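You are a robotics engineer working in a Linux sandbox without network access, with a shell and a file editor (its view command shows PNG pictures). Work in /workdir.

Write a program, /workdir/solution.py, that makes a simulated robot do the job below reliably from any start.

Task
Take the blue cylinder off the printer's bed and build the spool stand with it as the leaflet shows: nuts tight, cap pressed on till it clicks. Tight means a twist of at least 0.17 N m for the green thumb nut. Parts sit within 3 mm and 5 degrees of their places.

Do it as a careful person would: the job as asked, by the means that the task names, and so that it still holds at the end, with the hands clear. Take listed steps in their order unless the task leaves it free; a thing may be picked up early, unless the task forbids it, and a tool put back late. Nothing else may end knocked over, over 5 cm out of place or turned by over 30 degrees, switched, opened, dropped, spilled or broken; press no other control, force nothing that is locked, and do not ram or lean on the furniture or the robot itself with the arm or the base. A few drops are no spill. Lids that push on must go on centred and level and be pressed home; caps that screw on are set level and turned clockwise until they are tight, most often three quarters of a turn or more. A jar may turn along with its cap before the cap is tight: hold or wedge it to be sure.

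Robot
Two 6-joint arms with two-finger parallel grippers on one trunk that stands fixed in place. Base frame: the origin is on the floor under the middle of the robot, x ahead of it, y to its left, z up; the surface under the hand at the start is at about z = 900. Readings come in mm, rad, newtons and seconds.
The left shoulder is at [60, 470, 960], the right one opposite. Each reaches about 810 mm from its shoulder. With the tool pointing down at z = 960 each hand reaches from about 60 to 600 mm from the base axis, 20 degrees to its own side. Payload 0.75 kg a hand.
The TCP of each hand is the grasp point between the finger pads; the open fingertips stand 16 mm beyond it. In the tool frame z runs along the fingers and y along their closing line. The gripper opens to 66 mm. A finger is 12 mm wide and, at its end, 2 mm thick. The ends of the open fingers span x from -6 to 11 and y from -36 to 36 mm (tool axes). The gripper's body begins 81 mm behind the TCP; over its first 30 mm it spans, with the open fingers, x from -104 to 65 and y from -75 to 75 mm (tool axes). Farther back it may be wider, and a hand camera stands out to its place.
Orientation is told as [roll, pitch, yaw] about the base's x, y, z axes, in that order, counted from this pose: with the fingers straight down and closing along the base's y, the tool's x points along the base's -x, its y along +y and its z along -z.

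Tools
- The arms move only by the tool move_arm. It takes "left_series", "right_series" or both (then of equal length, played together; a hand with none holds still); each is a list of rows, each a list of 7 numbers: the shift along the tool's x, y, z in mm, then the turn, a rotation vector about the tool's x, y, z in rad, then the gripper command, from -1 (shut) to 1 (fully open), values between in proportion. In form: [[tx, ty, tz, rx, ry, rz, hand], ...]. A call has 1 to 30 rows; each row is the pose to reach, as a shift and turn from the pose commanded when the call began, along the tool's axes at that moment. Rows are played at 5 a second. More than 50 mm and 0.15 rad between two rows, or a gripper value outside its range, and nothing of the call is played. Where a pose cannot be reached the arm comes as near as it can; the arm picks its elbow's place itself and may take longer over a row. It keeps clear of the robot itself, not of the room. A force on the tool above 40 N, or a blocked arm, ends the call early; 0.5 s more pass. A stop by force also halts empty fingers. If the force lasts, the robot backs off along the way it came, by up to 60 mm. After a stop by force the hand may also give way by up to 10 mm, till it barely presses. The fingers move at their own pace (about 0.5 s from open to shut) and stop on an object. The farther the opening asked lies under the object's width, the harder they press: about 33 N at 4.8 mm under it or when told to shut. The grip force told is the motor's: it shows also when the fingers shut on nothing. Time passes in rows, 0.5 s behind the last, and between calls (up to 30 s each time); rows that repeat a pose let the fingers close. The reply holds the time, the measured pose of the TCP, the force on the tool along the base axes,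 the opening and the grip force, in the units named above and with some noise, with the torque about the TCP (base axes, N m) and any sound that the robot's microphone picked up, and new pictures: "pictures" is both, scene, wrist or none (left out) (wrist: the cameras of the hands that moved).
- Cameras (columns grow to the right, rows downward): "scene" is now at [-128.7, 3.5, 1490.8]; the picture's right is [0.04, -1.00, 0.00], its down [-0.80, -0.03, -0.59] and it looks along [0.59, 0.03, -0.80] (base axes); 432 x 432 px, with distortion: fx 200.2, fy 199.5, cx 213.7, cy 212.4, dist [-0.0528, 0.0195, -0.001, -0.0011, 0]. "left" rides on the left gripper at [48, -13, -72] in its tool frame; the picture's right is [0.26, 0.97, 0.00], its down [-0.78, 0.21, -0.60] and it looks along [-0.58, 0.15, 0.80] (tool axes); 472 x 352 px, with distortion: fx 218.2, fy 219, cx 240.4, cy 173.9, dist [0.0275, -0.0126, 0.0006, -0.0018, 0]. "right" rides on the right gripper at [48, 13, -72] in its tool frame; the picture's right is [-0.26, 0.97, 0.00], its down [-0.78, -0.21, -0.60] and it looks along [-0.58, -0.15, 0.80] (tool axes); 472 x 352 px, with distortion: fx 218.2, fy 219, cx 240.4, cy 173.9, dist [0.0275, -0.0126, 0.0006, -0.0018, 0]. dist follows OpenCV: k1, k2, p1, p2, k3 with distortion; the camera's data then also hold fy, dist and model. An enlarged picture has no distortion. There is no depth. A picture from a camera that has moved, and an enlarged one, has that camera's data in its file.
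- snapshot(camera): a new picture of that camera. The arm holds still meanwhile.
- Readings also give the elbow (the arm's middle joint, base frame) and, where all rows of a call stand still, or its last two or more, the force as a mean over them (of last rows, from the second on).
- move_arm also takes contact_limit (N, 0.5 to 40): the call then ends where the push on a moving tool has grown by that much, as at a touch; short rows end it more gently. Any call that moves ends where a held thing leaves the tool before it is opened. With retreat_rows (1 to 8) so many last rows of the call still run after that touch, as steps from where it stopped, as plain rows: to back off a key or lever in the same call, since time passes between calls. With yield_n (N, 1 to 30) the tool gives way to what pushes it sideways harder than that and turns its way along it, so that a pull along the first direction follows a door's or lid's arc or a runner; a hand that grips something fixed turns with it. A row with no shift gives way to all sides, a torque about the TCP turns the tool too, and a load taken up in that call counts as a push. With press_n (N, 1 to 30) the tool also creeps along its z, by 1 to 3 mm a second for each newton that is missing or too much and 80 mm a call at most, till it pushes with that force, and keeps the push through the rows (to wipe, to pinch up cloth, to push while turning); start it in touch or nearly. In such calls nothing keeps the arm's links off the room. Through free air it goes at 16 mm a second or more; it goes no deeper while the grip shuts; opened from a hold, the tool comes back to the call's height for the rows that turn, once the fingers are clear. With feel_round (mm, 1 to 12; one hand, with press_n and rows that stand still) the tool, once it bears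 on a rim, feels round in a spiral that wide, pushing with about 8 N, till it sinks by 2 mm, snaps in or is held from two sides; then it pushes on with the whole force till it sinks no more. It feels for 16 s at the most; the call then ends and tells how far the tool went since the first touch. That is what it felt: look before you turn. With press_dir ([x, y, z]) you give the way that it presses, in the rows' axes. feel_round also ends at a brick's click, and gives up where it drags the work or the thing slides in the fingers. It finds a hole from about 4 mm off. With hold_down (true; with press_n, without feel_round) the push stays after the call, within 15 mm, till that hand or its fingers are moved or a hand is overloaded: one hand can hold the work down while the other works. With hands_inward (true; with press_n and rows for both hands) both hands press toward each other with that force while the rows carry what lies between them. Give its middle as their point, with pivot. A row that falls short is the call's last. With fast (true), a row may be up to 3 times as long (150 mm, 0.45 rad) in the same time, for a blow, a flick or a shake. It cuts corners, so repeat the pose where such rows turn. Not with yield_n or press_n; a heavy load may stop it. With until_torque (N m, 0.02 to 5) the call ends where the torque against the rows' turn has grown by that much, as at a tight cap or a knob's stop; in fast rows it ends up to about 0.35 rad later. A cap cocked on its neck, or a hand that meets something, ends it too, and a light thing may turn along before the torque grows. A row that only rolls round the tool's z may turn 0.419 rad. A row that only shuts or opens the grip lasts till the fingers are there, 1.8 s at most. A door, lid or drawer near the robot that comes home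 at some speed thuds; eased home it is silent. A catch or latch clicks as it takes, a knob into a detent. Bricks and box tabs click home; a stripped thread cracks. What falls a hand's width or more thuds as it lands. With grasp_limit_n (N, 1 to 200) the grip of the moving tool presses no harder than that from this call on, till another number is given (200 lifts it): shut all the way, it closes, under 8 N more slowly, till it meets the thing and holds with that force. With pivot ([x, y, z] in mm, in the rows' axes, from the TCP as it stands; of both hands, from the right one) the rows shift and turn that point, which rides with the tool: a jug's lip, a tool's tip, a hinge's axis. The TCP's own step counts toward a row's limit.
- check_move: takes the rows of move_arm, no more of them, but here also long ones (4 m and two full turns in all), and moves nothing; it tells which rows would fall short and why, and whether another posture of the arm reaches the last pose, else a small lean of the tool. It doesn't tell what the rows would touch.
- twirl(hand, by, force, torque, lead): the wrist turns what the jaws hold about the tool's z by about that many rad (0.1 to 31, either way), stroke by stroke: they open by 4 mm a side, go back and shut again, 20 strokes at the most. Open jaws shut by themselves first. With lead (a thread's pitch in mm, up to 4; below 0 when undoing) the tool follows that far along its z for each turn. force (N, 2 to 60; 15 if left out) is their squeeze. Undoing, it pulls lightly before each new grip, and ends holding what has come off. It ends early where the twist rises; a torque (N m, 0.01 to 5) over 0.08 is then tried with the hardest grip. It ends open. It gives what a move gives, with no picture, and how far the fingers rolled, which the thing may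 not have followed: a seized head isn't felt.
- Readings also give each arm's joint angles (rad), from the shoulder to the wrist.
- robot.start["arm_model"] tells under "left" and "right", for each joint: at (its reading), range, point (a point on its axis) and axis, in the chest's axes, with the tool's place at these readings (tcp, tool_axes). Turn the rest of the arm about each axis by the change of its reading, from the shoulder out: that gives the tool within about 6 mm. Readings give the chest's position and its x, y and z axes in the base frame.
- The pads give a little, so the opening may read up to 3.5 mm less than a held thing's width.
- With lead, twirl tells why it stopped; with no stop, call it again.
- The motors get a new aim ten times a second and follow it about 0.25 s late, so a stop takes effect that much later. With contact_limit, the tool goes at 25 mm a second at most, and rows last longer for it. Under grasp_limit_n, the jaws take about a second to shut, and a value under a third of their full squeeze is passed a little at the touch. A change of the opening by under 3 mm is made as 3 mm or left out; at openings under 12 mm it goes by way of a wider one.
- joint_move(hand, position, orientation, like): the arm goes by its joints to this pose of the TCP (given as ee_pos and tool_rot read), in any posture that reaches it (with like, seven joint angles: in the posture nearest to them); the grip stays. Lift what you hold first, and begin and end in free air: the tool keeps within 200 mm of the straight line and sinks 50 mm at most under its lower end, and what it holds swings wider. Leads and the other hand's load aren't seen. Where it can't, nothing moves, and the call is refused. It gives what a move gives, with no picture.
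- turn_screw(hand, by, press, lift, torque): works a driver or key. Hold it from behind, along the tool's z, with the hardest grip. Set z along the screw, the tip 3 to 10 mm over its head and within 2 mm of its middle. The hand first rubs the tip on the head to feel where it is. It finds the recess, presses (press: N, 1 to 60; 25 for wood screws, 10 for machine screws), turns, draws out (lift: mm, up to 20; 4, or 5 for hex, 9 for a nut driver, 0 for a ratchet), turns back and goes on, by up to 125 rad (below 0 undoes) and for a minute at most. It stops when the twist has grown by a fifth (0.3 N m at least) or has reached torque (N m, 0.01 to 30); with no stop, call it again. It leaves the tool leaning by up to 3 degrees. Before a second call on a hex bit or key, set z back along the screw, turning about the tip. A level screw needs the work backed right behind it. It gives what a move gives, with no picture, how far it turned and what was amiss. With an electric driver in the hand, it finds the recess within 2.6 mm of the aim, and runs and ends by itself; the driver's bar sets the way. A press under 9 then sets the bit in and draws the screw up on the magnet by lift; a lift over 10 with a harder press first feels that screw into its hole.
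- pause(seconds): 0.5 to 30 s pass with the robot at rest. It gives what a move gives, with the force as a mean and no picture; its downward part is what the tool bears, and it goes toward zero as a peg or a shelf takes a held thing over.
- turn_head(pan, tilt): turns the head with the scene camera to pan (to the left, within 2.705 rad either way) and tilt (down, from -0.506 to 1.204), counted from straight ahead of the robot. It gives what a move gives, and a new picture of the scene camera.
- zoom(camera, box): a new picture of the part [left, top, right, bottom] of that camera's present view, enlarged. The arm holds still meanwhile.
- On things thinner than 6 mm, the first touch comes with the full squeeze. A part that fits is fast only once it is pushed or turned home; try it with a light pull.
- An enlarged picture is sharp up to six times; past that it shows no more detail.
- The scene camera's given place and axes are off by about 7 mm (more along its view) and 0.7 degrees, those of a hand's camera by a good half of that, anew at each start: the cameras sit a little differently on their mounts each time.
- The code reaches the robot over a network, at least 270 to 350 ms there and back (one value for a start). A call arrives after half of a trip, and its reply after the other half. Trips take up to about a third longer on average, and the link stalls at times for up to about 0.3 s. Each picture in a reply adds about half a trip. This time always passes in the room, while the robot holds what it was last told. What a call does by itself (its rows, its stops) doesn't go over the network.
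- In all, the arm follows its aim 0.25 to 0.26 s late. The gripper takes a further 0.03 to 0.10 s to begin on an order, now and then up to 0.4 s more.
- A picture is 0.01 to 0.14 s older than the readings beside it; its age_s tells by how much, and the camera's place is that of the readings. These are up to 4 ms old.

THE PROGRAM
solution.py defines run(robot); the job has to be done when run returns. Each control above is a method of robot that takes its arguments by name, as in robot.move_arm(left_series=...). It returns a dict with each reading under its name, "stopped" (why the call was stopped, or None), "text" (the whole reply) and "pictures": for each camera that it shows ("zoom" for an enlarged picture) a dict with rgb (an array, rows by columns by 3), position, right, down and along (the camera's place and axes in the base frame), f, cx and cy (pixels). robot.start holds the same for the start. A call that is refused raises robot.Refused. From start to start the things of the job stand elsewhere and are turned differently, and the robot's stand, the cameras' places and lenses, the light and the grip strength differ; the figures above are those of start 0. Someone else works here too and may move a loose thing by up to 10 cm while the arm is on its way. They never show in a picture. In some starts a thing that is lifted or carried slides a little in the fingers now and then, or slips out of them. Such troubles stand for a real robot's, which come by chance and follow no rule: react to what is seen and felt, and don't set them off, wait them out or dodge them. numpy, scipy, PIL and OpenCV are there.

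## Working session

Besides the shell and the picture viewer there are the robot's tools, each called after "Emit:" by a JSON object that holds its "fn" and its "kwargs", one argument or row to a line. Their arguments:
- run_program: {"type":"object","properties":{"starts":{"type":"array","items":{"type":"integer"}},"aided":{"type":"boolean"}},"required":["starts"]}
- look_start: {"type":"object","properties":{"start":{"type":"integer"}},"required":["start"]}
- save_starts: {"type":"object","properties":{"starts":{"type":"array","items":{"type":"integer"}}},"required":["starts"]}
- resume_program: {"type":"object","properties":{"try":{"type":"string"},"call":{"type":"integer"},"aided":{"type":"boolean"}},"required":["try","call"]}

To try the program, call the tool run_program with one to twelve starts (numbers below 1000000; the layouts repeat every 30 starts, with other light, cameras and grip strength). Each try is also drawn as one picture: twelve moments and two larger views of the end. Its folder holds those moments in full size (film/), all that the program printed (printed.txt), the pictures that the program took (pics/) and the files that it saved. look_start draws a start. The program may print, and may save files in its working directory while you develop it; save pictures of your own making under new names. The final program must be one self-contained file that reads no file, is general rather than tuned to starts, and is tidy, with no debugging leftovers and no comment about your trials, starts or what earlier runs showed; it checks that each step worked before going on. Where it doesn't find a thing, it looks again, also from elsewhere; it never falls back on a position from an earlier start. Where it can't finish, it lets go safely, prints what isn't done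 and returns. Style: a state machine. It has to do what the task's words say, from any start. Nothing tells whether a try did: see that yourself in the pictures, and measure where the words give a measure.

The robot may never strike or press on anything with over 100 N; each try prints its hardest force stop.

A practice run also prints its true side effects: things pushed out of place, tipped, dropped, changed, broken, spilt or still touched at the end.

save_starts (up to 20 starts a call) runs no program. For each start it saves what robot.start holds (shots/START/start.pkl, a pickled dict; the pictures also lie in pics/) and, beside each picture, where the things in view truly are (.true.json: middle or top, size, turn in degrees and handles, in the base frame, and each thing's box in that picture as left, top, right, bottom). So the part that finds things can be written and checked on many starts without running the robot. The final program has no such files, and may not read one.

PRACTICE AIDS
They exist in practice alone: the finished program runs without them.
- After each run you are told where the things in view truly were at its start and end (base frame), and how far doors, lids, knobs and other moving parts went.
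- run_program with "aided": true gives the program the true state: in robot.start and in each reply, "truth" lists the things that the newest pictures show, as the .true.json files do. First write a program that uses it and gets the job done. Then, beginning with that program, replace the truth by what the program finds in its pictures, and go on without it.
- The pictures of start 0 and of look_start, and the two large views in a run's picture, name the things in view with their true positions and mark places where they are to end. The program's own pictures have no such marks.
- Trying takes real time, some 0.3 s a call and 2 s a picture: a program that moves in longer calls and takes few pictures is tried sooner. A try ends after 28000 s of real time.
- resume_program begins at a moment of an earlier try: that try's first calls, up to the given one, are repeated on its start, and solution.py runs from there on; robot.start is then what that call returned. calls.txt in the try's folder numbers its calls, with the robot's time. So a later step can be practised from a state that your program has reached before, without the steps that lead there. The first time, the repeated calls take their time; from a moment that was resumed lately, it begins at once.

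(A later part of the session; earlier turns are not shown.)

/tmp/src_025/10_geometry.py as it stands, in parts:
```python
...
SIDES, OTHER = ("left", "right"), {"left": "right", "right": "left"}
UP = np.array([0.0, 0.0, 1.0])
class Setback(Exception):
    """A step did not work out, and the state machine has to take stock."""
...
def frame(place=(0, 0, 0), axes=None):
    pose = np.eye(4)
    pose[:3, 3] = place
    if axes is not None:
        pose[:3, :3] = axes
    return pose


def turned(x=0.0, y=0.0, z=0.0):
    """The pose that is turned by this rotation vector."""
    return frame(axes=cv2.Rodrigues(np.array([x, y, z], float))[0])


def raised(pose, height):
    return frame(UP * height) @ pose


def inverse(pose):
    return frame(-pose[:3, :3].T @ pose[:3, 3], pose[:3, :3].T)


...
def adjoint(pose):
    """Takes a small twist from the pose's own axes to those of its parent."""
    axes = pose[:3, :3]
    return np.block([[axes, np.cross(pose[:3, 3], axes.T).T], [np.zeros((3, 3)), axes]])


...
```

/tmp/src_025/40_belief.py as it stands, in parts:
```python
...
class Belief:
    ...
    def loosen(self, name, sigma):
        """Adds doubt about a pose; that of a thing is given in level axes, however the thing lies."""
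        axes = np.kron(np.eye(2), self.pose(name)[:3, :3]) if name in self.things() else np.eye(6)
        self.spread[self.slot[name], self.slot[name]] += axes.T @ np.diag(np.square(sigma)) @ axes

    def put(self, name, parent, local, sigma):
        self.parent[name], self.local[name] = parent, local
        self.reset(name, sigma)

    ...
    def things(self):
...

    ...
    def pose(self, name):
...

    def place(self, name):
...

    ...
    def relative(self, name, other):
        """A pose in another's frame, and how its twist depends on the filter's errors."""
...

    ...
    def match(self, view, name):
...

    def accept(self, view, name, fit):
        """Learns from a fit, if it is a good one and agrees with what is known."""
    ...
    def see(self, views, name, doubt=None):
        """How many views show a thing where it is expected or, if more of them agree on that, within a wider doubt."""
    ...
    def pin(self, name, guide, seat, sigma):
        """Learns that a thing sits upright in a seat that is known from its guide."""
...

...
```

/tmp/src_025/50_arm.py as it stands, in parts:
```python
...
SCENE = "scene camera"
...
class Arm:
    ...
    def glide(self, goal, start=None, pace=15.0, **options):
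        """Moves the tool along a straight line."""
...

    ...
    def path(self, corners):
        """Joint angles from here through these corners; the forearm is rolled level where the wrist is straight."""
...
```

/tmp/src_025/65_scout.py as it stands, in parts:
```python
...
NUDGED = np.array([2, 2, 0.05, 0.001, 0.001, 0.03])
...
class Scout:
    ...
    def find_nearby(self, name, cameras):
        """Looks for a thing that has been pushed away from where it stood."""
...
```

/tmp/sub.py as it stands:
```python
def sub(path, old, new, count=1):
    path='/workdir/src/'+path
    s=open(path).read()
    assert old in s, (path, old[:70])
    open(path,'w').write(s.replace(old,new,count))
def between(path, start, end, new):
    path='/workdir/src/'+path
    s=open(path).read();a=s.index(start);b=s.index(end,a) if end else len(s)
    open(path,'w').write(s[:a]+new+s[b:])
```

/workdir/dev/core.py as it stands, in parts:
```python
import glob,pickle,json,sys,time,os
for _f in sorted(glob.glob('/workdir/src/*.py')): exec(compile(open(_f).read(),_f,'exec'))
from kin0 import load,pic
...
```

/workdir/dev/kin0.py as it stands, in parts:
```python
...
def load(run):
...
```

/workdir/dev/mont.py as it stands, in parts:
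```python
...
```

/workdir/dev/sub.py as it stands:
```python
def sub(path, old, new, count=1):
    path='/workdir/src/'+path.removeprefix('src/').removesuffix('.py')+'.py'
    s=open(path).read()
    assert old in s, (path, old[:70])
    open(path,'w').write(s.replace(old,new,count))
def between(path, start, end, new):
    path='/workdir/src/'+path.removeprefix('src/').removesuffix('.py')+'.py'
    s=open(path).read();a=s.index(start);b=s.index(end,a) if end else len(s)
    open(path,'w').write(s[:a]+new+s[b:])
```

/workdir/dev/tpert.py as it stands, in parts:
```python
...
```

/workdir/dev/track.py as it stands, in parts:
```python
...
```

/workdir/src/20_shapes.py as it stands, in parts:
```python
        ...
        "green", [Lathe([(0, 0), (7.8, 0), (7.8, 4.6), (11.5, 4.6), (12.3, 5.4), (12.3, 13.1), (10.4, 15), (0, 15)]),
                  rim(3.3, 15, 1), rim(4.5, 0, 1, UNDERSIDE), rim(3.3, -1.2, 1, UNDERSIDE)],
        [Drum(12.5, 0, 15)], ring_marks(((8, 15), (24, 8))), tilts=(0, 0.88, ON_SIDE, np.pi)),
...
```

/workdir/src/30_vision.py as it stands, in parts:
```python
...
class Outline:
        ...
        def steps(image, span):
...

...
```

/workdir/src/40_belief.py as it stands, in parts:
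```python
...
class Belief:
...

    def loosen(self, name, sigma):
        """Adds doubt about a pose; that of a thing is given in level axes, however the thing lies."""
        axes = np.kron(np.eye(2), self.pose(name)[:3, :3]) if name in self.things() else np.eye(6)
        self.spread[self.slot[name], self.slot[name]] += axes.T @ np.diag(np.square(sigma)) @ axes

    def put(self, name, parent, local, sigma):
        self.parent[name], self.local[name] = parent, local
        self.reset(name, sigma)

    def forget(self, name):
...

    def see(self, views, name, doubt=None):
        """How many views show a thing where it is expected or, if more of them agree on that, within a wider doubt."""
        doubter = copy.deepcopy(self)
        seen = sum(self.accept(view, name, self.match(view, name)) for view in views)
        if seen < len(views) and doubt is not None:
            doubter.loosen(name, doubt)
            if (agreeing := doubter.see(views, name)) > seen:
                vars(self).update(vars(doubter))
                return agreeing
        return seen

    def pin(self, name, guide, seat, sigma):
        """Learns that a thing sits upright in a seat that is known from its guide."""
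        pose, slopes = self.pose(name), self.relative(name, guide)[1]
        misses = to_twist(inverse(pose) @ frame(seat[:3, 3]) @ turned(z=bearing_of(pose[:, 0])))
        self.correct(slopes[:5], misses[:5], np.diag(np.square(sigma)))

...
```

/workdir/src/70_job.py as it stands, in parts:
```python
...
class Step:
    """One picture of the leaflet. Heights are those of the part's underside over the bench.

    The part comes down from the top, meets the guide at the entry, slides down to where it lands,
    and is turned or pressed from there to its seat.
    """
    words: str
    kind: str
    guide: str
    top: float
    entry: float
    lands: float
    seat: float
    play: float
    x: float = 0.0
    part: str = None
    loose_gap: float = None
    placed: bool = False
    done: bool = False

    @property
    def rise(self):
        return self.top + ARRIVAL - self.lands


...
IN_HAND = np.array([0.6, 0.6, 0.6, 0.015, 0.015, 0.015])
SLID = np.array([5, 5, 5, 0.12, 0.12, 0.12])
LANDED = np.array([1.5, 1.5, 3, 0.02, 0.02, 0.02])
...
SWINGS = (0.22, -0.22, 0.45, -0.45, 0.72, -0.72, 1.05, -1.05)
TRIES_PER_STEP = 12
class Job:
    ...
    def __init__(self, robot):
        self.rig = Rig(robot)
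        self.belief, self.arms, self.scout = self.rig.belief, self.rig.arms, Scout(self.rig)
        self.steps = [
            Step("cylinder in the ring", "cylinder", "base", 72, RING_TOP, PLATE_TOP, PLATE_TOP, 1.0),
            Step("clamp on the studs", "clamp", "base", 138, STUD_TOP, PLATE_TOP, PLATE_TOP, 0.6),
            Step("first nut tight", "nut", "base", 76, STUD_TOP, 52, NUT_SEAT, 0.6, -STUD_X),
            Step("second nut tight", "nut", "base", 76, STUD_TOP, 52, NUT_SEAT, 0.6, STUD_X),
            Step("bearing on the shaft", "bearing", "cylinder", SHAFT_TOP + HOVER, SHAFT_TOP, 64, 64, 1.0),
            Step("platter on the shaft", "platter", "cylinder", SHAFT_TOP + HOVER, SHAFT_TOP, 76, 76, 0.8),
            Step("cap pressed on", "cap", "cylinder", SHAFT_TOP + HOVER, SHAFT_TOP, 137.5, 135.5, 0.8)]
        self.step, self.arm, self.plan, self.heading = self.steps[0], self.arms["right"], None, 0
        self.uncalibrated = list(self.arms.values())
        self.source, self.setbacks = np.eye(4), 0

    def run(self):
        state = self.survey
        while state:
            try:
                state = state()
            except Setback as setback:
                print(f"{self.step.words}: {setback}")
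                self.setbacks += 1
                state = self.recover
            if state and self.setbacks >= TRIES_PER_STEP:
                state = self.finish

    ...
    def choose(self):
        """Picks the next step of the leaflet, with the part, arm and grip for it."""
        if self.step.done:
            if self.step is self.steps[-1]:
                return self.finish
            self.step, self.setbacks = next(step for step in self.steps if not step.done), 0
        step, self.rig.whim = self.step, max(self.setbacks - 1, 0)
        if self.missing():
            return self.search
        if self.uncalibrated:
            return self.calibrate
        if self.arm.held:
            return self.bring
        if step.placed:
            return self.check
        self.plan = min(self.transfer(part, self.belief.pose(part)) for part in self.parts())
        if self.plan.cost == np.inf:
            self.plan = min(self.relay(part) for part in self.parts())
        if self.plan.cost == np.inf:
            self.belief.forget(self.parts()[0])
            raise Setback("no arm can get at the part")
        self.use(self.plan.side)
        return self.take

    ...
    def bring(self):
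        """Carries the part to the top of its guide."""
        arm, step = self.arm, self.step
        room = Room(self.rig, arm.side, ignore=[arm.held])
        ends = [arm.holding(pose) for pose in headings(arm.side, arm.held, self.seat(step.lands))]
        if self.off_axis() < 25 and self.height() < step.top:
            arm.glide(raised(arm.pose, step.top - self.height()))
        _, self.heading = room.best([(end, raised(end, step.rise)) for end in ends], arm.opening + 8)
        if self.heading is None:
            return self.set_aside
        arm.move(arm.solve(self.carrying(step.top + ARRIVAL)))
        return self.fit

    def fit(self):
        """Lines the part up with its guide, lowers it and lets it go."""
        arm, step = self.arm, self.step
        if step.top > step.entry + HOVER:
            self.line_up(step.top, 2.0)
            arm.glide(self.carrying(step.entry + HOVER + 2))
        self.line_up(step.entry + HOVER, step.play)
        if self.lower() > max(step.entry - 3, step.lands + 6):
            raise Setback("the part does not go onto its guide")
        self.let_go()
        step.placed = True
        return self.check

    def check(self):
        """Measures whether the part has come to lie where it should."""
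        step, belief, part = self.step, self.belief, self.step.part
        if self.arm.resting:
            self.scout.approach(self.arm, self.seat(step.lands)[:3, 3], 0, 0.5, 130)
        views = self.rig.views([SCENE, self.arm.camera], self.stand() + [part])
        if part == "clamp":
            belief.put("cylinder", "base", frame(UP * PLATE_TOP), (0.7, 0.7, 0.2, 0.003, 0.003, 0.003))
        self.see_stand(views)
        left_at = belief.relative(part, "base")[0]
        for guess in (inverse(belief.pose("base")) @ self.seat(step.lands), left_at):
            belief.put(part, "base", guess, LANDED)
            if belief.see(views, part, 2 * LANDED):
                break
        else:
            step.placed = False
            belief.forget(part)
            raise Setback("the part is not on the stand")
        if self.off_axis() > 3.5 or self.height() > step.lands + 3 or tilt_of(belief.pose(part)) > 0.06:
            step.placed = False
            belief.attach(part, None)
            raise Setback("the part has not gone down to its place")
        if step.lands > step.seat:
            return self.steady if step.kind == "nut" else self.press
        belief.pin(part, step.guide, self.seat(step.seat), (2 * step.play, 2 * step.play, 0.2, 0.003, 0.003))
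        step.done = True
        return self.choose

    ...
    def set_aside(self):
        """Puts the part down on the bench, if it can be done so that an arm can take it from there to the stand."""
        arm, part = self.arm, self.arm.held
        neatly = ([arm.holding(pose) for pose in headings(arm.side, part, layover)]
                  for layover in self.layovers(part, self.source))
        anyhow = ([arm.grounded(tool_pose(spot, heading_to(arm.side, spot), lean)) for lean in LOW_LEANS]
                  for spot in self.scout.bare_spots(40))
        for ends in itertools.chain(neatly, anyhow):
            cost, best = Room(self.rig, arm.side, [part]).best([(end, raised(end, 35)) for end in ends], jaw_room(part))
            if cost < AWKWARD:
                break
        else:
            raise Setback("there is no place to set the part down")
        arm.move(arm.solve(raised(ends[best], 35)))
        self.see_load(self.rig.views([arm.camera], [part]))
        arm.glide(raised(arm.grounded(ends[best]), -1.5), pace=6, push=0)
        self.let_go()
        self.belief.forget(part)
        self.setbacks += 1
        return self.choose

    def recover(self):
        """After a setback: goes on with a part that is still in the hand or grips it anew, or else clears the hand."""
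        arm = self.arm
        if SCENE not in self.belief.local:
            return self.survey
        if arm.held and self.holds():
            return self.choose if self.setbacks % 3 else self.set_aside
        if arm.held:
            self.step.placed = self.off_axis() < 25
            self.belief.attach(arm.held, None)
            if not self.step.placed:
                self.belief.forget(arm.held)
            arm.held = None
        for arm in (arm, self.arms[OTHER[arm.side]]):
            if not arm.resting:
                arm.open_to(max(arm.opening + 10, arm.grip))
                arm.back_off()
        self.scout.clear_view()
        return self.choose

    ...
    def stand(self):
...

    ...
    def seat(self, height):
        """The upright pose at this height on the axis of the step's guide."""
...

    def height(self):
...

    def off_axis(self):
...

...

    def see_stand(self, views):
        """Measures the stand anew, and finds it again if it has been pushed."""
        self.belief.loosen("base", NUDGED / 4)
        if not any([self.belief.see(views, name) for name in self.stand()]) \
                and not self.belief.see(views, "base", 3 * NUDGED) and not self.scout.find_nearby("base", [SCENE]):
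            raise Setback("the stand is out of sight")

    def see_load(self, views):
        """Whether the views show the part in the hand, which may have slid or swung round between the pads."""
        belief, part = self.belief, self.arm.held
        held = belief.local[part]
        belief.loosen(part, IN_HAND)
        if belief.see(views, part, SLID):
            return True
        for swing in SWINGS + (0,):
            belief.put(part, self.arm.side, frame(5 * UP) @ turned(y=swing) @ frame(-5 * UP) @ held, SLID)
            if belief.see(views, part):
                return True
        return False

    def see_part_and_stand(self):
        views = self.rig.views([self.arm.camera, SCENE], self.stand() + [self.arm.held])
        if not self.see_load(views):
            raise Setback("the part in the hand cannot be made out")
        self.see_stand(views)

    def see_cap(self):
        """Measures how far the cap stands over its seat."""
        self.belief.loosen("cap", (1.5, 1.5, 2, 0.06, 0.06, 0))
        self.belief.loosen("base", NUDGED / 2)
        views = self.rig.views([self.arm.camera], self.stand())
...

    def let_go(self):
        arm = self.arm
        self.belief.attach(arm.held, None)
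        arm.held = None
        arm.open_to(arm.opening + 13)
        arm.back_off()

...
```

```bash
cd /workdir; grep -h "lowered" runs/02[2345]_start*/trace.txt | awk '{print $6, $4}' | sort -k1,1n -k2,2n | awk '{a[$1]=a[$1]" "$2} END{for(k in a) print k":"a[k]}' | cut -c1-700; grep -n "def adjoint" -A6 src/10_geometry.py; grep -n "loosen\|IN_HAND\|SLID" src/*.py | cut -c1-150
python3 - <<'EOF'
import sys;sys.path.insert(0,'dev')
from sub import *
between('40_belief','    def loosen(','    def put(','''    def loosen(self, name, sigma):
        """Adds doubt about a pose; that of a thing is given in level axes, or in those of the hand that holds it."""
        axes = np.eye(6)
        if name in self.things():
            about = self.pose(self.parent[name]) if self.parent[name] in SIDES else frame(self.place(name))
            axes = adjoint(inverse(self.pose(name)) @ about)
        self.spread[self.slot[name], self.slot[name]] += axes @ np.diag(np.square(sigma)) @ axes.T

''')
sub('40_belief','''        """How many views show a thing where it is expected or, if more of them agree on that, within a wider doubt."""
        doubter = copy.deepcopy(self)
        seen = sum(self.accept(view, name, self.match(view, name)) for view in views)
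        if seen < len(views) and doubt is not None:
            doubter.loosen(name, doubt)
            if (agreeing := doubter.see(views, name)) > seen:
                vars(self).update(vars(doubter))
                return agreeing
        return seen
''','''        """How well views show a thing where it is expected or, if that fits clearly better, within a wider doubt."""
        doubter = copy.deepcopy(self)
        seen = sum(fit.quality for view in views if self.accept(view, name, fit := self.match(view, name)))
        if doubt is not None:
            doubter.loosen(name, doubt)
            if (better := doubter.see(views, name)) > seen + 0.04:
                vars(self).update(vars(doubter))
                return better
        return seen
''')
sub('70_job','SLID = np.array([5, 5, 5, 0.12, 0.12, 0.12])','SLID = np.array([5, 1, 5, 0.05, 0.14, 0.05])')
EOF
cd dev; python3 tpert.py
```

```text
137.5: 136.8 137.1 137.2 137.8 138.0 138.4 138.4 138.5 138.7 139.2 139.3 139.3 139.4 139.4 139.6 139.6 139.7 139.7 139.9 140.1 140.1 140.1 140.1 140.3 140.5 140.7 140.9 141.0 141.2 141.2 141.3 141.3 141.6 142.0 142.5 142.6 142.8 142.8 142.9 143.2 148.5 148.5 149.0 149.2 149.7 150.0 150.0 150.1 150.1 150.1 150.2 151.4
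64: 62.4 62.6 62.8 62.9 62.9 63.0 63.1 63.1 63.1 63.1 63.1 63.2 63.2 63.2 63.2 63.2 63.2 63.2 63.2 63.2 63.3 63.3 63.3 63.3 63.3 63.3 63.3 63.3 63.4 63.5 63.5 63.5 63.5 63.6 63.6 63.6 63.6 63.6 63.7 63.7 63.7 63.8 63.8 64.0 64.2
76: 70.9 71.8 73.3 74.4 74.8 74.9 75.2 75.3 75.3 75.4 75.4 75.4 75.5 75.5 75.5 75.5 75.6 75.6 75.6 75.7 75.7 75.7 75.7 75.7 75.7 75.8 75.8 75.8 75.8 75.8 75.8 75.9 75.9 76.0 76.0 76.0 76.0 76.0 76.0 76.0 76.1 76.2 76.2 76.3 76.4 76.4
14.0: 12.4 12.6 12.6 12.6 13.0 13.0 13.0 13.1 13.2 13.2 13.2 13.3 13.3 13.4 13.4 13.4 13.4 13.5 13.5 13.5 13.5 13.5 13.5 13.6 13.6 13.6 13.6 13.6 13.6 13.6 13.7 13.7 13.7 13.7 13.7 13.7 13.7 13.8 13.8 13.8 13.8 13.8 13.8 13.8 13.9 13.9 14.0 14.0 14.0 14.0 14.0 14.0 14.0 14.0 14.1 14.1 14.1 14.1 14.1 14.1 14.1 14.2 14.2 14.3 14.3 14.4 14.4 14.4 14.5 14.5 14.5 14.5 14.6 14.7 14.8 14.8 14.9 14.9 15.0 15.1 15.1 15.1 15.1 15.2 15.2 15.3 15.3 15.4 15.5 15.5 15.7 15.9 16.0 16.5 16.7 19.0 39.1 43.6 46.7 62.6 66.7
52: 49.4 50.3 50.5 50.6 50.8 50.9 50.9 51.0 51.0 51.0 51.0 51.0 51.1 51.1 51.1 51.1 51.1 51.1 51.1 51.2 51.2 51.2 51.2 51.2 51.2 51.3 51.3 51.3 51.3 51.3 51.3 51.3 51.3 51.3 51.3 51.4 51.4 51.4 51.4 51.4 51.4 51.4 51.4 51.5 51.5 51.5 51.5 51.6 51.6 51.6 51.7 51.7 51.7 51.7 51.7 51.7 51.7 51.8 51.8 51.8 51.8 51.8 51.8 51.8 51.8 51.9 51.9 51.9 52.0 52.0 52.0 52.0 52.0 52.0 52.0 52.0 52.0 52.0 52.1 52.1 52.2 52.2 52.2 52.2 52.2 52.3 52.3 52.4 52.9 53.0 53.1 53.2 53.7 53.7 54.1 54.5
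70:def adjoint(pose):
71-    """Takes a small twist from the pose's own axes to those of its parent."""
72-    axes = pose[:3, :3]
73-    return np.block([[axes, np.cross(pose[:3, 3], axes.T).T], [np.zeros((3, 3)), axes]])
74-
75-
76-def bearing_of(vector):
src/40_belief.py:29:        self.loosen(name, sigma)
src/40_belief.py:31:    def loosen(self, name, sigma):
src/40_belief.py:57:        self.loosen(side, WOBBLE * np.sqrt(1 - keep ** 2))
src/40_belief.py:138:            doubter.loosen(name, doubt)
src/65_scout.py:85:            self.belief.loosen(name, SHOVED)
src/70_job.py:32:IN_HAND = np.array([0.6, 0.6, 0.6, 0.015, 0.015, 0.015])
src/70_job.py:33:SLID = np.array([5, 5, 5, 0.12, 0.12, 0.12])
src/70_job.py:130:            belief.loosen(part, NUDGED)
src/70_job.py:140:        belief.loosen(part, NUDGED)
src/70_job.py:146:        belief.loosen(part, 2 * IN_HAND)
src/70_job.py:415:        self.belief.loosen("base", NUDGED / 4)
src/70_job.py:424:        belief.loosen(part, IN_HAND)
src/70_job.py:425:        if belief.see(views, part, SLID):
src/70_job.py:428:            belief.put(part, self.arm.side, frame(5 * UP) @ turned(y=swing) @ frame(-5 * UP) @ held, SLID)
src/70_job.py:441:        self.belief.loosen("cap", (1.5, 1.5, 2, 0.06, 0.06, 0))
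src/70_job.py:442:        self.belief.loosen("base", NUDGED / 2)
src/70_job.py:540:        belief.loosen("base", NUDGED / 2)
src/70_job.py:541:        belief.loosen(nut, (0.1, 0.1, 1, 0.005, 0.005, 0))
cylinder | size0: fail 0/40 xy med 0.89 >2.5:0 z>3:0 ang>3.5:0 | size1: fail 0/40 xy med 0.92 >2.5:0 z>3:0 ang>3.5:0 | size2.2: fail 0/40 xy med 0.80 >2.5:0 z>3:2 ang>3.5:0
clamp | size0: fail 0/42 xy med 0.59 >2.5:1 z>3:1 ang>3.5:1 | size1: fail 0/42 xy med 0.62 >2.5:0 z>3:0 ang>3.5:0 | size2.2: fail 0/42 xy med 0.59 >2.5:0 z>3:0 ang>3.5:0
nut | size0: fail 0/35 xy med 0.87 >2.5:0 z>3:0 ang>3.5:0 | size1: fail 0/35 xy med 1.03 >2.5:0 z>3:0 ang>3.5:0 | size2.2: fail 0/35 xy med 1.01 >2.5:1 z>3:0 ang>3.5:0
bearing | size0: fail 0/34 xy med 0.95 >2.5:0 z>3:0 ang>3.5:0 | size1: fail 0/34 xy med 0.98 >2.5:0 z>3:0 ang>3.5:1 | size2.2: fail 1/34 xy med 1.15 >2.5:0 z>3:0 ang>3.5:2
platter | size0: fail 0/34 xy med 0.76 >2.5:0 z>3:0 ang>3.5:0 | size1: fail 0/34 xy med 0.80 >2.5:0 z>3:0 ang>3.5:0 | size2.2: fail 0/34 xy med 0.82 >2.5:0 z>3:0 ang>3.5:0
cap | size0: fail 0/34 xy med 0.96 >2.5:0 z>3:0 ang>3.5:0 | size1: fail 0/34 xy med 0.95 >2.5:0 z>3:0 ang>3.5:0 | size2.2: fail 0/34 xy med 1.00 >2.5:0 z>3:0 ang>3.5:0
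```

```bash
cd /workdir; grep "lowered 1[45][0-9]" runs/02[245]_start*/trace.txt | awk '$5>142' | cut -c1-100; grep "lowered 7[0-3]" runs/02[2345]_start*/trace.txt| cut -c1-100; cd dev; for k in clamp nut cap; do python3 theld.py $k | grep -v "take True\|^23_" | tail -14 | cut -c1-140; done
```

```text
runs/024_start31/trace.txt: 356  801.0   lowered 142.9 of 137.5
runs/024_start35/trace.txt: 380  840.6   lowered 142.5 of 137.5
runs/024_start40/trace.txt: 359  844.1   lowered 142.8 of 137.5
runs/025_start54/trace.txt: 347  821.5   lowered 142.6 of 137.5
runs/025_start55/trace.txt: 348  792.3   lowered 143.2 of 137.5
runs/022_start15/trace.txt: 324  762.4   lowered 73.3 of 76
runs/023_start1/trace.txt: 311  579.1   lowered 71.8 of 76
runs/023_start28/trace.txt: 342  684.4   lowered 70.9 of 76
24_50 63 take False [ -9.9  -0.9  17.    7.8 -13.8] [ -9.9  -0.9  17.    7.8 -13.8] r-0.59 r-0.59 r-0.44 r-0.51 r-0.26
24_50 65 fit True [ -8.8  -0.7  17.7   8.1 -14.4] [-4.6 -2.9  8.1  4.1 -6.6] r+0.62 s-0.82 r+0.62 s-0.14
25_72 100 set_aside True [ -2.6 -14.9  -1.8 -14.2  -4.9] [ 4.5  1.1 -6.6 -3.  -3.6] s-1.00 s-1.00 s+1.00 s+1.00
25_72 199 fit True [-2.1  8.1  2.5  6.7 -0.8] [ 0.8  7.7 -0.1  6.3 -0.4] l+0.72 s-0.00 l+0.91 s-0.00
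25_72 203 fit True [-2.2  7.9  3.8  6.9 -1. ] [-1.5  9.1  4.5  7.7  0.9] l+0.76 s-0.00 l+0.81 s-0.00
n 185 fail 1 first view rejected 4 q pct [0.63, 0.74, 0.87, 0.96]
prior med/90 [[0.74, 0.63, 0.6, 0.29, 0.67], [2.19, 1.78, 2.41, 4.11, 1.91]] 
post [[0.41, 0.37, 0.74, 0.36, 0.31], [0.98, 1.01, 1.47, 0.86, 0.71]]
24_33 238 fit True [ 0.8  1.2 -0.4  0.  -2.8] [ 1.1  1.4 -0.5  0.  -2.8] r+0.83 s+0.86 r+0.83 s+0.86
24_35 91 fit True [ 0.7  0.4 -1.7  0.  -2.7] [ 0.7  0.2 -1.8  0.  -2.9] l+0.80 s-0.00 l+0.80 s-0.00
24_35 96 fit True [ 0.3 -1.2 -0.3  0.  -3. ] [ 0.3 -1.2 -0.3  0.  -2.7] l+0.83 s-0.00 l+0.81 s-0.00
24_37 97 fit True [-0.7  0.4 -0.8  0.  -2.9] [-0.6  0.3 -0.8  0.  -2.7] r+0.85 s-0.50 r+0.84 s-0.53
24_50 105 fit True [ 1.2  0.3 -0.   0.  -2.9] [ 1.2  0.3 -0.1  0.  -2.9] l+0.99 s-0.00 l+1.00 s-0.00
25_17 96 fit True [ 0.3 -0.7 -0.   0.  -2.7] [ 0.5 -0.7 -0.7  0.  -2.8] l+0.76 s+0.85 l+0.80 s+0.84
25_37 135 fit True [-0.2  0.5 -0.2  0.  -2.9] [-0.5  0.3 -0.3  0.  -2.6] r+0.76 s+0.67 r+0.77 s+0.67
25_42 219 fit True [ 0.4 -2.9 -1.3  0.  -1.6] [ 0.5 -3.1 -1.4  0.  -1.5] l+0.90 s-0.00 l+0.90 s-0.00
25_50 102 fit True [ 1.   0.1  0.2  0.  -2.9] [ 1.   0.   0.1  0.  -2.8] l+1.00 s-0.00 l+1.00 s-0.00
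25_55 93 fit True [ 0.8  0.3 -0.1  0.  -2.8] [ 0.7  0.2 -0.   0.  -2.8] r+0.87 s-0.00 r+0.88 s-0.00
25_57 224 fit True [-0.2 -1.  -0.4  0.  -3.5] [-0.4 -0.9 -0.5  0.  -3. ] l-0.53 s+0.94 l-0.50 s+0.88
n 316 fail 0 first view rejected 3 q pct [0.65, 0.72, 0.81, 0.89]
prior med/90 [[0.66, 0.48, 0.69, 0.0, 1.81], [1.49, 1.23, 1.41, 0.0, 2.8]] 
post [[0.68, 0.51, 0.73, 0.0, 1.62], [1.57, 1.26, 1.54, 0.0, 2.73]]
n 124 fail 2 first view rejected 6 q pct [0.27, 0.66, 0.98, 1.0]
prior med/90 [[0.93, 0.55, 0.98, 0.0, 0.63], [2.96, 2.2, 1.8, 0.0, 178.73]] 
post [[0.82, 0.51, 1.0, 0.0, 0.57], [2.22, 1.13, 1.63, 0.0, 178.71]]
```

```bash
cd /workdir; python3 - <<'EOF'
import sys;sys.path.insert(0,'dev')
from sub import *
between('40_belief','    def see(','    def pin(','''    def see(self, views, name, doubt=None, guesses=()):
        """How well views show a thing where it is expected or, if that fits clearly better, within a wider doubt.

        Other guesses of its pose on its parent are tried as long as no fit is convincing.
        """
        before = copy.deepcopy(self)
        seen = sum(fit.quality for view in views if self.accept(view, name, fit := self.match(view, name)))
        for guess in () if doubt is None else (before.local[name], *guesses):
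            doubter = copy.deepcopy(before)
            doubter.local[name] = guess
            doubter.loosen(name, doubt)
            if (better := doubter.see(views, name)) > seen + 0.04:
                vars(self).update(vars(doubter))
                seen = better
            if seen > 0.7:
                break
        return seen

''')
between('70_job','    def see_load(','    def see_part_and_stand(','''    def see_load(self, views):
        """Whether the views show the part in the hand, which may have slid or swung round between the pads."""
        belief, part, pads = self.belief, self.arm.held, frame(5 * UP)
        belief.loosen(part, IN_HAND)
        return belief.see(views, part, SLID, [pads @ turned(y=y) @ inverse(pads) @ belief.local[part] for y in SWINGS])

''')
sub('70_job','''        left_at = belief.relative(part, "base")[0]
        for guess in (inverse(belief.pose("base")) @ self.seat(step.lands), left_at):
            belief.put(part, "base", guess, LANDED)
            if belief.see(views, part, 2 * LANDED):
                break
        else:
''','''        left_at = belief.relative(part, "base")[0]
        belief.put(part, "base", inverse(belief.pose("base")) @ self.seat(step.lands), LANDED)
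        if not belief.see(views, part, 2 * LANDED, [left_at]):
''')
EOF
cd dev; python3 theld.py clamp | grep -v "take True\|^23_" | tail -8 | cut -c1-180; python3 - <<'EOF'
import pickle
for r in pickle.load(open('/tmp/theld.pkl','rb')):
    if r[0]=='24_50': print(r[:4],r[5].round(1),r[6])
EOF
python3 heldpics.py clamp 0 24_50:63 24_50:65;  grep -v "see . base" ../runs/024_start50/trace.txt | awk '$1>=55 && $1<=66' | grep -v NO | cut -c1-120; cd ..; python3 dev/track.py 24_50 clamp | cut -c1-400
```

```text
25_72 100 set_aside True [ -2.6 -14.9  -1.8 -14.2  -4.9] [ 4.5  1.1 -6.6 -3.  -3.6] s-1.00 s-1.00 s+1.00 s+1.00
25_72 199 fit True [-2.1  8.1  2.5  6.7 -0.8] [ 0.8  7.7 -0.1  6.3 -0.4] l+0.72 s-0.00 l+0.91 s-0.00
25_72 203 fit True [-2.2  7.9  3.8  6.9 -1. ] [-1.5  9.1  4.5  7.7  0.9] l+0.76 s-0.00 l+0.81 s-0.00
n 185 fail 0 first view rejected 4 q pct [0.63, 0.74, 0.87, 0.96]
prior med/90 [[0.74, 0.63, 0.6, 0.29, 0.67], [2.19, 1.78, 2.41, 4.11, 1.91]] 
post [[0.41, 0.37, 0.74, 0.36, 0.31], [0.93, 0.99, 1.46, 0.76, 0.71]]
('24_50', 63, 'take', True) [ 0.2 -1.3 -0.5 -0.5  0.1] ['r-0.59', 'r-0.59', 'r+0.79']
('24_50', 65, 'fit', True) [-0.7 -0.7  1.  -0.4 -0.3] ['r+0.62', 's-0.82', 'r+0.62', 's-0.14', 'r-0.47', 's+0.87']
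('24_50', 69, 'fit', True) [ 0.4  0.3 -0.9 -0.4 -0.3] ['r+0.78', 's+0.85', 'r+0.82', 's+0.87']
('24_50', 73, 'fit', True) [-0.6  0.2 -0.5  0.7  0.7] ['r+0.84', 's+0.86', 'r+0.91', 's+0.86']
  56  120.3   go r [ 520.7 -223.1  967.1] miss[ 0.2 -0.4  1.4] dq[-1 -4  3  4 -2 -5] F[-1  0  3] Tz0.22 o38.6
  57  120.3   see r clamp ok q0.78 s0.48 c27 e[ 1.1 -1.  -0. ] tilt0/0
  58  123.0   go r [ 525.7 -189.4  940.3] miss[1.2 0.  1.8] dq[ 0 -1 -5 -2  0  0] F[-9 -4  1] Tz0.22 o38.6
  59  123.0   see r clamp ok q0.84 s0.42 c31 e[ 0.8 -1.1 -0.1] tilt0/0
  60  125.0   go r [ 526.6 -172.2  926.3] miss[-0.1 -1.   0.1] dq[-1 -2  3 -2 -1 -6] F[-11  -4   2] Tz0.23 o38.6
  61  126.4   grip r 0 -> 17.8 31.7
  62  128.5   go r [ 527.1 -171.8  961.9] miss[-0.8  0.2 -0.4] dq[ 0  0  2  3  1 -2] F[ 0  1 -6] Tz-0.19 o17.6
  63  128.5 STATE bring clamp on the studs  real189
  64  134.2   go r [ 409.    76.8 1079.1] miss[ 0.2 -1.7 -1.4] dq[-4  0  2  5  8  0] F[-11 -14  -5] Tz0.17 o17.6
  64  134.2 STATE fit clamp on the studs  real197
  66  134.2   see r clamp ok q0.61 s0.27 c29 e[-3.4 -2.5  2.3] tilt13/15
  66  134.2   see r clamp ok q0.87 s0.21 c30 e[-3.4 -2.5  2.3] tilt13/15
  66  134.2   see s clamp ok q0.86 s0.69 c33 e[-3.4 -2.5  2.3] tilt13/15
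  66  134.2   see r cylinder ok q0.84 s0.41 c38 e[ 1.7 -1.8  0.5] tilt0/0
  66  134.2   see s cylinder ok q0.75 s0.80 c25 e[ 1.6 -1.6  0.5] tilt0/0
  66  134.2 SETBACK the part and the stand are far out of line
  66  134.2 STATE recover clamp on the studs  real203
  66  134.2 STATE choose clamp on the studs  real203
  66  134.2 STATE bring clamp on the studs  real203
0 (519, -105, 925, -83, 0); 61 (519, -104, 925, -83, 0); 62 (528, -104, 942, -91, 14); 64 (406, 142, 1057, -88, 15); 67 (406, 142, 1062, -88, 15); 68 (397, 143, 1074, -80, 1); 71 (397, 143, 1063, -80, 0); 72 (397, 142, 994, -80, 0); 75 (398, 143, 992, -80, 0); 76 (398, 143, 991, -80, 1); 77 (397, 144, 986, -80, 1); 78 (397, 143, 986, -80, 1); 79 (397, 143, 983, -80, 1); 80 (397, 143, 971, -80, 0);
```

```bash
cd /workdir; python3 - <<'EOF'
import sys;sys.path.insert(0,'dev')
from sub import *
f='70_job'
sub(f,'''    placed: bool = False
    done: bool = False
''','''    setbacks: int = 0
    placed: bool = False
    done: bool = False
''')
sub(f,'''        self.uncalibrated = list(self.arms.values())
        self.source, self.setbacks = np.eye(4), 0
''','''        self.uncalibrated, self.source = list(self.arms.values()), np.eye(4)
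''')
sub(f,'''                self.setbacks += 1
                state = self.recover
            if state and self.setbacks >= TRIES_PER_STEP:''','''                self.step.setbacks += 1
                state = self.recover
            if state and self.step.setbacks >= TRIES_PER_STEP:''')
sub(f,'''        """Picks the next step of the leaflet, with the part, arm and grip for it."""
        if self.step.done:
            if self.step is self.steps[-1]:
                return self.finish
            self.step, self.setbacks = next(step for step in self.steps if not step.done), 0
        step, self.rig.whim = self.step, max(self.setbacks - 1, 0)
''','''        """Picks the first step of the leaflet that is not done, with the part, arm and grip for it."""
        if all(step.done for step in self.steps):
            return self.finish
        if not self.arm.held:
            self.step = next(step for step in self.steps if not step.done)
        step, self.rig.whim = self.step, max(self.step.setbacks - 1, 0)
''')
sub(f,'''        if self.off_axis() < 25 and self.height() < step.top:
            arm.glide(raised(arm.pose, step.top - self.height()))
''','''        self.lift_off()
''')
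sub(f,'max(step.entry - 3, step.lands + 6)','max(step.entry - 3, step.lands + 3.5)')
sub(f,'''        arm, part = self.arm, self.arm.held
        neatly =''','''        arm, part = self.arm, self.arm.held
        self.lift_off()
        neatly =''')
sub(f,'''        self.setbacks += 1
        return self.choose''','''        self.step.setbacks += 1
        return self.choose''')
sub(f,'self.choose if self.setbacks % 3','self.choose if self.step.setbacks % 3')
sub(f,'''            raise Setback("the part in the hand cannot be made out")
        self.see_stand(views)
''','''            raise Setback("the part in the hand cannot be made out")
        seen = self.see_stand(views)
        if self.step.kind == "clamp":
            self.steps[0].done = "cylinder" in seen or self.belief.see(views, "cylinder", LANDED) > 0
            if not self.steps[0].done:
                raise Setback("the cylinder no longer stands in its ring")
''')
between(f,'    def see_stand(','    def see_load(','''    def see_stand(self, views):
        """Measures the stand anew, or finds it again if it has been pushed; gives the parts that were in their places."""
        self.belief.loosen("base", NUDGED / 4)
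        seen = [name for name in self.stand() if self.belief.see(views, name)]
        if not (seen or self.belief.see(views, "base", 3 * NUDGED) or self.scout.find_nearby("base", [SCENE])):
            raise Setback("the stand is out of sight")
        return seen

''')
sub(f,'''    def let_go(self):''','''    def lift_off(self):
        """Draws the part in the hand straight up off its guide, if it is on it."""
        if self.off_axis() < 25 and self.height() < self.step.top:
            self.arm.glide(raised(self.arm.pose, self.step.top - self.height()))

    def let_go(self):''')
EOF
grep -n "setbacks" src/*.py dev/*.py | cut -c1-140; cd dev; python3 heldpics.py cylinder 0 22_15:42 22_15:47 23_20:42 23_28:42 23_8:64 24_31:42 25_72:40 25_72:42 25_72:46 25_37:42 25_37:46 25_37:49; cp /tmp/m.png /tmp/m1.png;  python3 heldpics.py nut 0 25_57:224 25_42:219 25_17:96 25_37:135 24_37:97 24_35:91; python3 -c "
import cv2,numpy as np
cv2.imwrite('/tmp/m.png',np.vstack([cv2.imread('/tmp/m1.png'),cv2.imread('/tmp/m.png')]))"
```

```text
src/70_job.py:21:    setbacks: int = 0
src/70_job.py:66:                self.step.setbacks += 1
src/70_job.py:68:            if state and self.step.setbacks >= TRIES_PER_STEP:
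src/70_job.py:87:        step, self.rig.whim = self.step, max(self.step.setbacks - 1, 0)
src/70_job.py:325:        self.step.setbacks += 1
src/70_job.py:334:            return self.choose if self.step.setbacks % 3 else self.set_aside
dev/drop.py:41:        print('SKIP',self.step.words);self.step.done=True;self.setbacks=0;return self.choose
```

View /tmp/m.png

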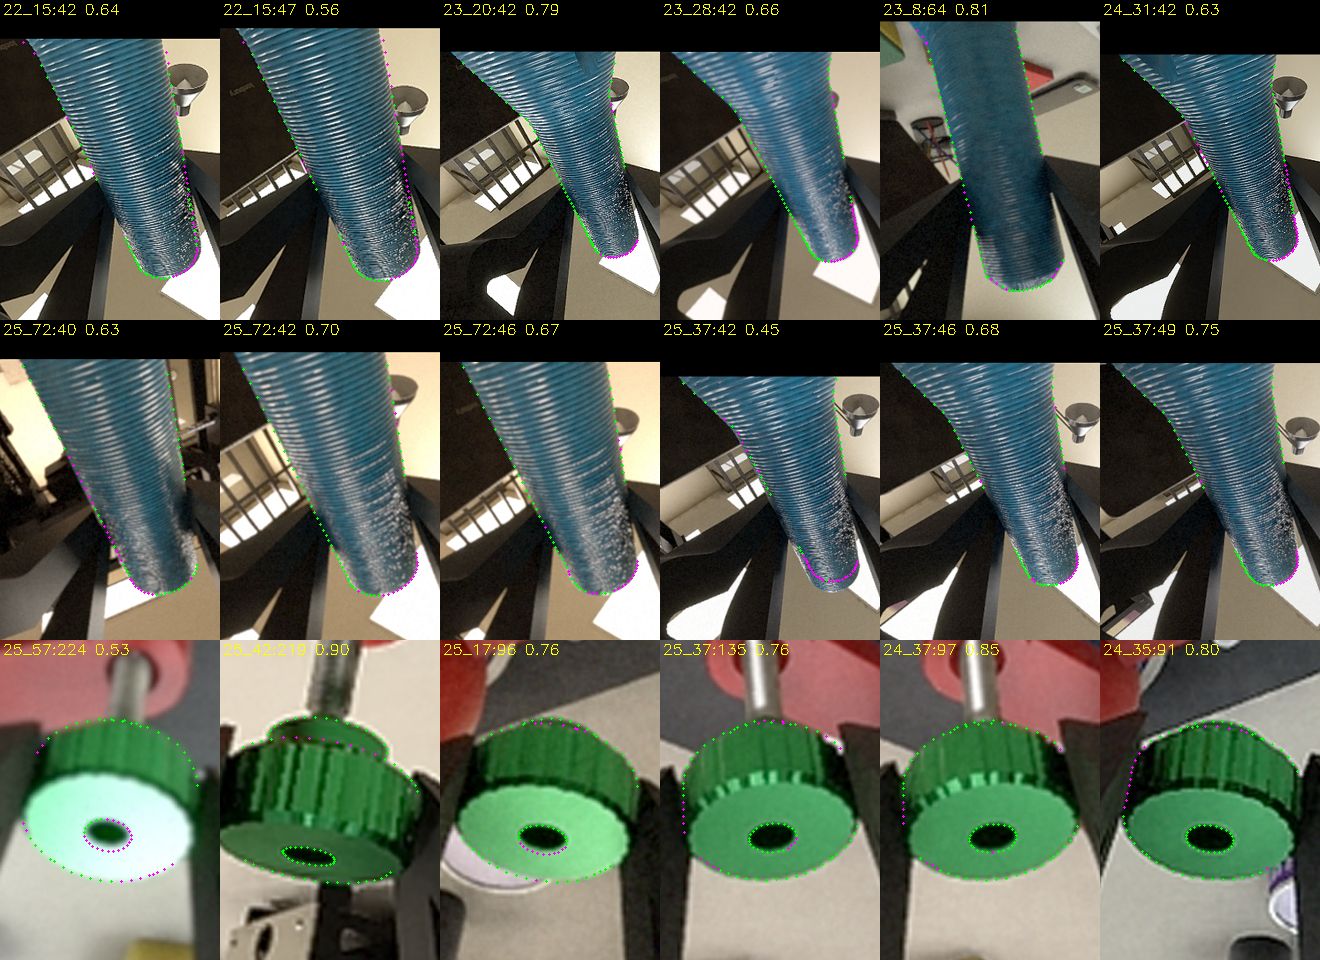

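```bash
cd /workdir; sed -i 's/rim(3.3, 15, 1)/rim(3.3, 15, 0)/' src/20_shapes.py; cd dev; python3 theld.py nut | tail -3; cat tset.py | head -50; cat drop.py; ls /tmp/*.pkl
```

```text
n 316 fail 0 first view rejected 2 q pct [0.65, 0.72, 0.81, 0.89]
prior med/90 [[0.66, 0.48, 0.69, 0.0, 1.81], [1.49, 1.23, 1.41, 0.0, 2.8]] 
post [[0.69, 0.53, 0.73, 0.0, 1.63], [1.6, 1.32, 1.56, 0.0, 2.76]]
"""python3 tset.py kind[,kind] [odd] : astray discovery on the collected views"""
from rep import *
import collections
S=[o for o in pickle.load(open('/tmp/set.pkl','rb')) if o['kind'] in sys.argv[1].split(',') and (o['odd'] or len(sys.argv)<3)]
C={};res=collections.defaultdict(list);t0=time.time();errs=[]
for o in S:
    if o['run'] not in C: C={o['run']:views(o['run'])}
    b,v=restore(*C[o['run']][o['n']]);name=o['kind'];sh=shape_of(name);mid=(0,0,sh.skin[:,2].max()/2)
    if name=='nut':
        name=min(('nut a','nut b'),key=lambda k:length(b.place(k)-o['c']) if k in b.local else 30)
    cam=b.pose(v.camera);b.forget(name)
    ray=np.linspace(o['c'],cam[:3,3],200)[8:]
    if not v.sees(carry(inverse(cam),o['c'][None]))[0] or min(b.distance(k,ray).min() for k in b.things() if k!='printer')<0: continue
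    ok=b.discover([v],name,(o['c'][:2]-110,o['c'][:2]+110),TABLE_Z,True)
    tag=f"{o['run']}:{o['n']}{o['cam']}"
    if not ok: res[o['kind'],'miss'].append(f"{tag}({o['tilt']},r{o['rad']:.0f})");continue
    o['c'],o['tilt']=min(o['all'],key=lambda u:length(carry(b.pose(name),mid)-u[0]))
    e=carry(b.pose(name),mid)-o['c'];t=np.degrees(tilt_of(b.pose(name)))
    if name=='bearing' and o['tilt']>170: o['tilt']=180-o['tilt']
    if length(e)>14 or abs(t-o['tilt'])>12: res[o['kind'],'wrong'].append(f"{tag}({o['tilt']}>{t:.0f},{length(e):.0f}mm,r{o['rad']:.0f})")
    else: res[o['kind'],'ok'].append(tag)
for k in sorted(res): print(k,len(res[k]),*(res[k] if k[1]!='ok' else []))
print(f'{(time.time()-t0)/len(S):.2f}s each')


# ======== DEV: sabotage drops
import os,zlib
def _seed(): return zlib.crc32(repr(LOG.start['left_ee_pos']).encode()+repr(LOG.start['right_ft_force']).encode()+SALT.encode())
DROPPED=set();RNG=[]
SALT='a';SKIP_NUTS=True
ODDS=dict(cylinder=.4,clamp=.4,nut=1,bearing=1,platter=1,cap=1)
_bring=Job.bring;_play=Arm.play;ARMED=[]
def bring(self):
    if not RNG: RNG.append(np.random.default_rng(_seed()))
    key=self.step.words
    if key not in DROPPED:
        DROPPED.add(key)
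        if RNG[0].random()<ODDS[self.step.kind]: ARMED.append(int(RNG[0].integers(2,8)))
    try: return _bring(self)
    finally: ARMED.clear()
Job.bring=bring
def play(self,poses,**o):
    if not ARMED: return _play(self,poses,**o)
    k=min(ARMED.pop(),len(poses)-3);batch=poses[:k+3]
    rows=[[*map(float,to_twist(inverse(self.command)@p)),-1.0 if i<k else min(1.0,2*(self.opening+14)/FULL_OPENING-1)] for i,p in enumerate(batch)]
    self.conclude(self.rig.call('move_arm',**{self.side+'_series':rows}),batch[-1])
    self.rig.call('pause',seconds=1.0)
    _play(self,[self.command]*2)
    kind=kind_of(self.held)
    msg=[(*map(int,t['centre']),t.get('tilt')) for t in LOG.truth if t['name']==TN[kind]]
    T('DROP',kind,k,self.pose[:3,3],msg);print('DROP',kind,int(self.pose[2,3]),*msg,end=' ')
    raise Setback('x')
Arm.play=play
_steady=Job.steady
def steady(self):
    if not SKIP_NUTS: return _steady(self)
    T('NUTPLACED',[(*map(int,t['centre']),t.get('tilt')) for t in LOG.truth if 'nut' in t['name']])
    self.step.done=True;return self.choose
Job.steady=steady
_finish=Job.finish
def finish(self):
    _finish(self)
    if not self.step.done and self.step.kind not in('cylinder','cap') and not self.arm.held:
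        print('SKIP',self.step.words);self.step.done=True;self.setbacks=0;return self.choose
    print('END',[(t['name'].split()[-1],int(t['centre'][2]),t.get('tilt')) for t in LOG.truth if t['name'] in TN.values() and t.get('tilt')])
Job.finish=finish
/tmp/basefits.pkl
/tmp/held.pkl
/tmp/kn.pkl
/tmp/set.pkl
/tmp/theld.pkl
```

```bash
cd /workdir; python3 - <<'EOF'
s=open('dev/drop.py').read()
s=s.replace("self.step.done=True;self.setbacks=0;","self.step.done=True;self.step.setbacks=0;")
open('dev/drop.py','w').write(s)
s=open('dev/core.py').read()
s=s.replace("glob.glob('/workdir/src/*.py')","glob.glob(os.environ.get('SRC','/workdir/src')+'/*.py')")
open('dev/core.py','w').write(s)
EOF
cd dev; python3 - <<'EOF'
import pickle
for r in pickle.load(open('/tmp/theld.pkl','rb')):
    if r[6][0][1]=='-' or float(r[6][0][2:])<.67: print(r[:3],r[6][:4])
import collections
print(collections.Counter((o['kind'],o['odd']) for o in pickle.load(open('/tmp/set.pkl','rb'))))
EOF
(SRC=/tmp/src_025 timeout 550 python3 tset.py clamp,nut > /tmp/a.txt &  timeout 550 python3 tset.py clamp,nut > /tmp/b.txt; wait); cut -c1-600 /tmp/a.txt; echo; cut -c1-600 /tmp/b.txt
```

```text
('22_16', 178, 'fit') ['r+0.65', 's-0.00', 'r+0.76', 's-0.00']
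('22_17', 199, 'fit') ['r+0.66', 's-0.00', 'r+0.68', 's-0.00']
('22_23', 88, 'fit') ['r+0.65', 's-0.00', 'r+0.70', 's-0.00']
('23_20', 131, 'fit') ['l+0.66', 's+0.74', 'l+0.70', 's+0.78']
('23_26', 134, 'fit') ['l+0.66', 's-0.00', 'l+0.64', 's-0.00']
('23_3', 216, 'set_aside') ['r-0.50', 'r-0.46', 'r+0.70', 'r-0.45']
('23_3', 235, 'take') ['r-0.28', 'r-0.47', 'r-0.53', 'r-0.50']
('23_3', 238, 'fit') ['r+0.62', 's-0.12', 'r+0.70', 's-0.14']
('23_3', 241, 'fit') ['r+0.63', 's-0.00', 'r+0.70', 's-0.00']
('23_5', 173, 'set_aside') ['l+0.64', 'l-0.49', 'l-0.50', 'l-0.50']
('25_57', 220, 'fit') ['l+0.65', 's+1.00', 'l+0.65', 's+1.00']
('25_57', 224, 'fit') ['l+0.62', 's+0.94', 'l-0.58', 's+0.88']
Counter({('nut', np.True_): 126, ('cap', np.False_): 114, ('nut', np.False_): 100, ('cap', True): 34, ('platter', np.False_): 30, ('clamp', True): 26, ('bearing', np.False_): 26, ('platter', True): 17, ('clamp', np.False_): 7, ('cylinder', np.False_): 5, ('cylinder', True): 5, ('bearing', True): 4})
('clamp', 'miss') 3 20_16:56r(47,r91) 20_2:58r(47,r111) 22_11:77l(47,r195)
('clamp', 'ok') 28
('nut', 'miss') 19 20_13:189s(0,r17) 23_0:117s(0,r15) 23_0:126s(0,r24) 23_0:131s(0,r23) 23_28:143s(7,r15) 23_28:173r(7,r83) 23_28:175s(7,r17) 23_28:176r(7,r61) 23_28:177s(7,r26) 23_28:183s(7,r15) 23_28:189s(7,r21) 23_28:190s(7,r25) 23_28:202r(7,r16) 23_28:207r(7,r62) 23_5:124l(180,r71) 23_5:127l(180,r65) 23_5:149l(180,r85) 23_5:150l(180,r21) 23_5:152l(180,r66)
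('nut', 'ok') 179
('nut', 'wrong') 8 23_3:145s(180>4,12mm,r17) 23_3:147s(180>55,14mm,r17) 23_3:200r(180>87,8mm,r22) 23_3:306s(0>6,49mm,r19) 23_5:125l(180>9,4mm,r18) 23_5:142s(180>9,4mm,r17) 23_5:143s(180>10,5mm,r18) 23_5:151s(180>9,5mm,r17)
0.94s each

('clamp', 'miss') 4 20_16:56r(47,r91) 20_2:58r(47,r111) 22_11:77l(47,r195) 23_28:107r(7,r96)
('clamp', 'ok') 27
('nut', 'miss') 19 20_13:189s(0,r17) 23_0:117s(0,r15) 23_0:126s(0,r24) 23_0:131s(0,r23) 23_28:143s(7,r15) 23_28:173r(7,r83) 23_28:174r(7,r22) 23_28:175s(7,r17) 23_28:176r(7,r61) 23_28:177s(7,r26) 23_28:183s(7,r15) 23_28:189s(7,r21) 23_28:190s(7,r25) 23_28:207r(7,r62) 23_5:124l(180,r71) 23_5:127l(180,r65) 23_5:149l(180,r85) 23_5:150l(180,r21) 23_5:152l(180,r66)
('nut', 'ok') 167
('nut', 'wrong') 20 23_3:137s(180>2,11mm,r12) 23_3:138s(180>94,15mm,r12) 23_3:139s(180>3,12mm,r17) 23_3:144r(180>49,7mm,r22) 23_3:145s(180>91,14mm,r17) 23_3:147s(180>4,11mm,r17) 23_3:178s(180>2,11mm,r12) 23_3:179s(180>3,11mm,r12) 23_3:180s(180>3,12mm,r17) 23_3:194s(180>2,11mm,r12) 23_3:195s(180>3,12mm,r12) 23_3:196s(180>3,12mm,r17) 23_3:200r(180>90,7mm,r22) 23_3:306s(0>6,49mm,r19) 23_5:125l(180>8,4mm,r18) 23_5:128s(180>87,8mm,r18) 23_5:142s(180>9,4mm,r17) 23_5:143s(180>10,5mm,r18) 23_5:151s(180>9,5mm,r17) 23_5:153s(180>87,7mm,r18)
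0.95s each
```

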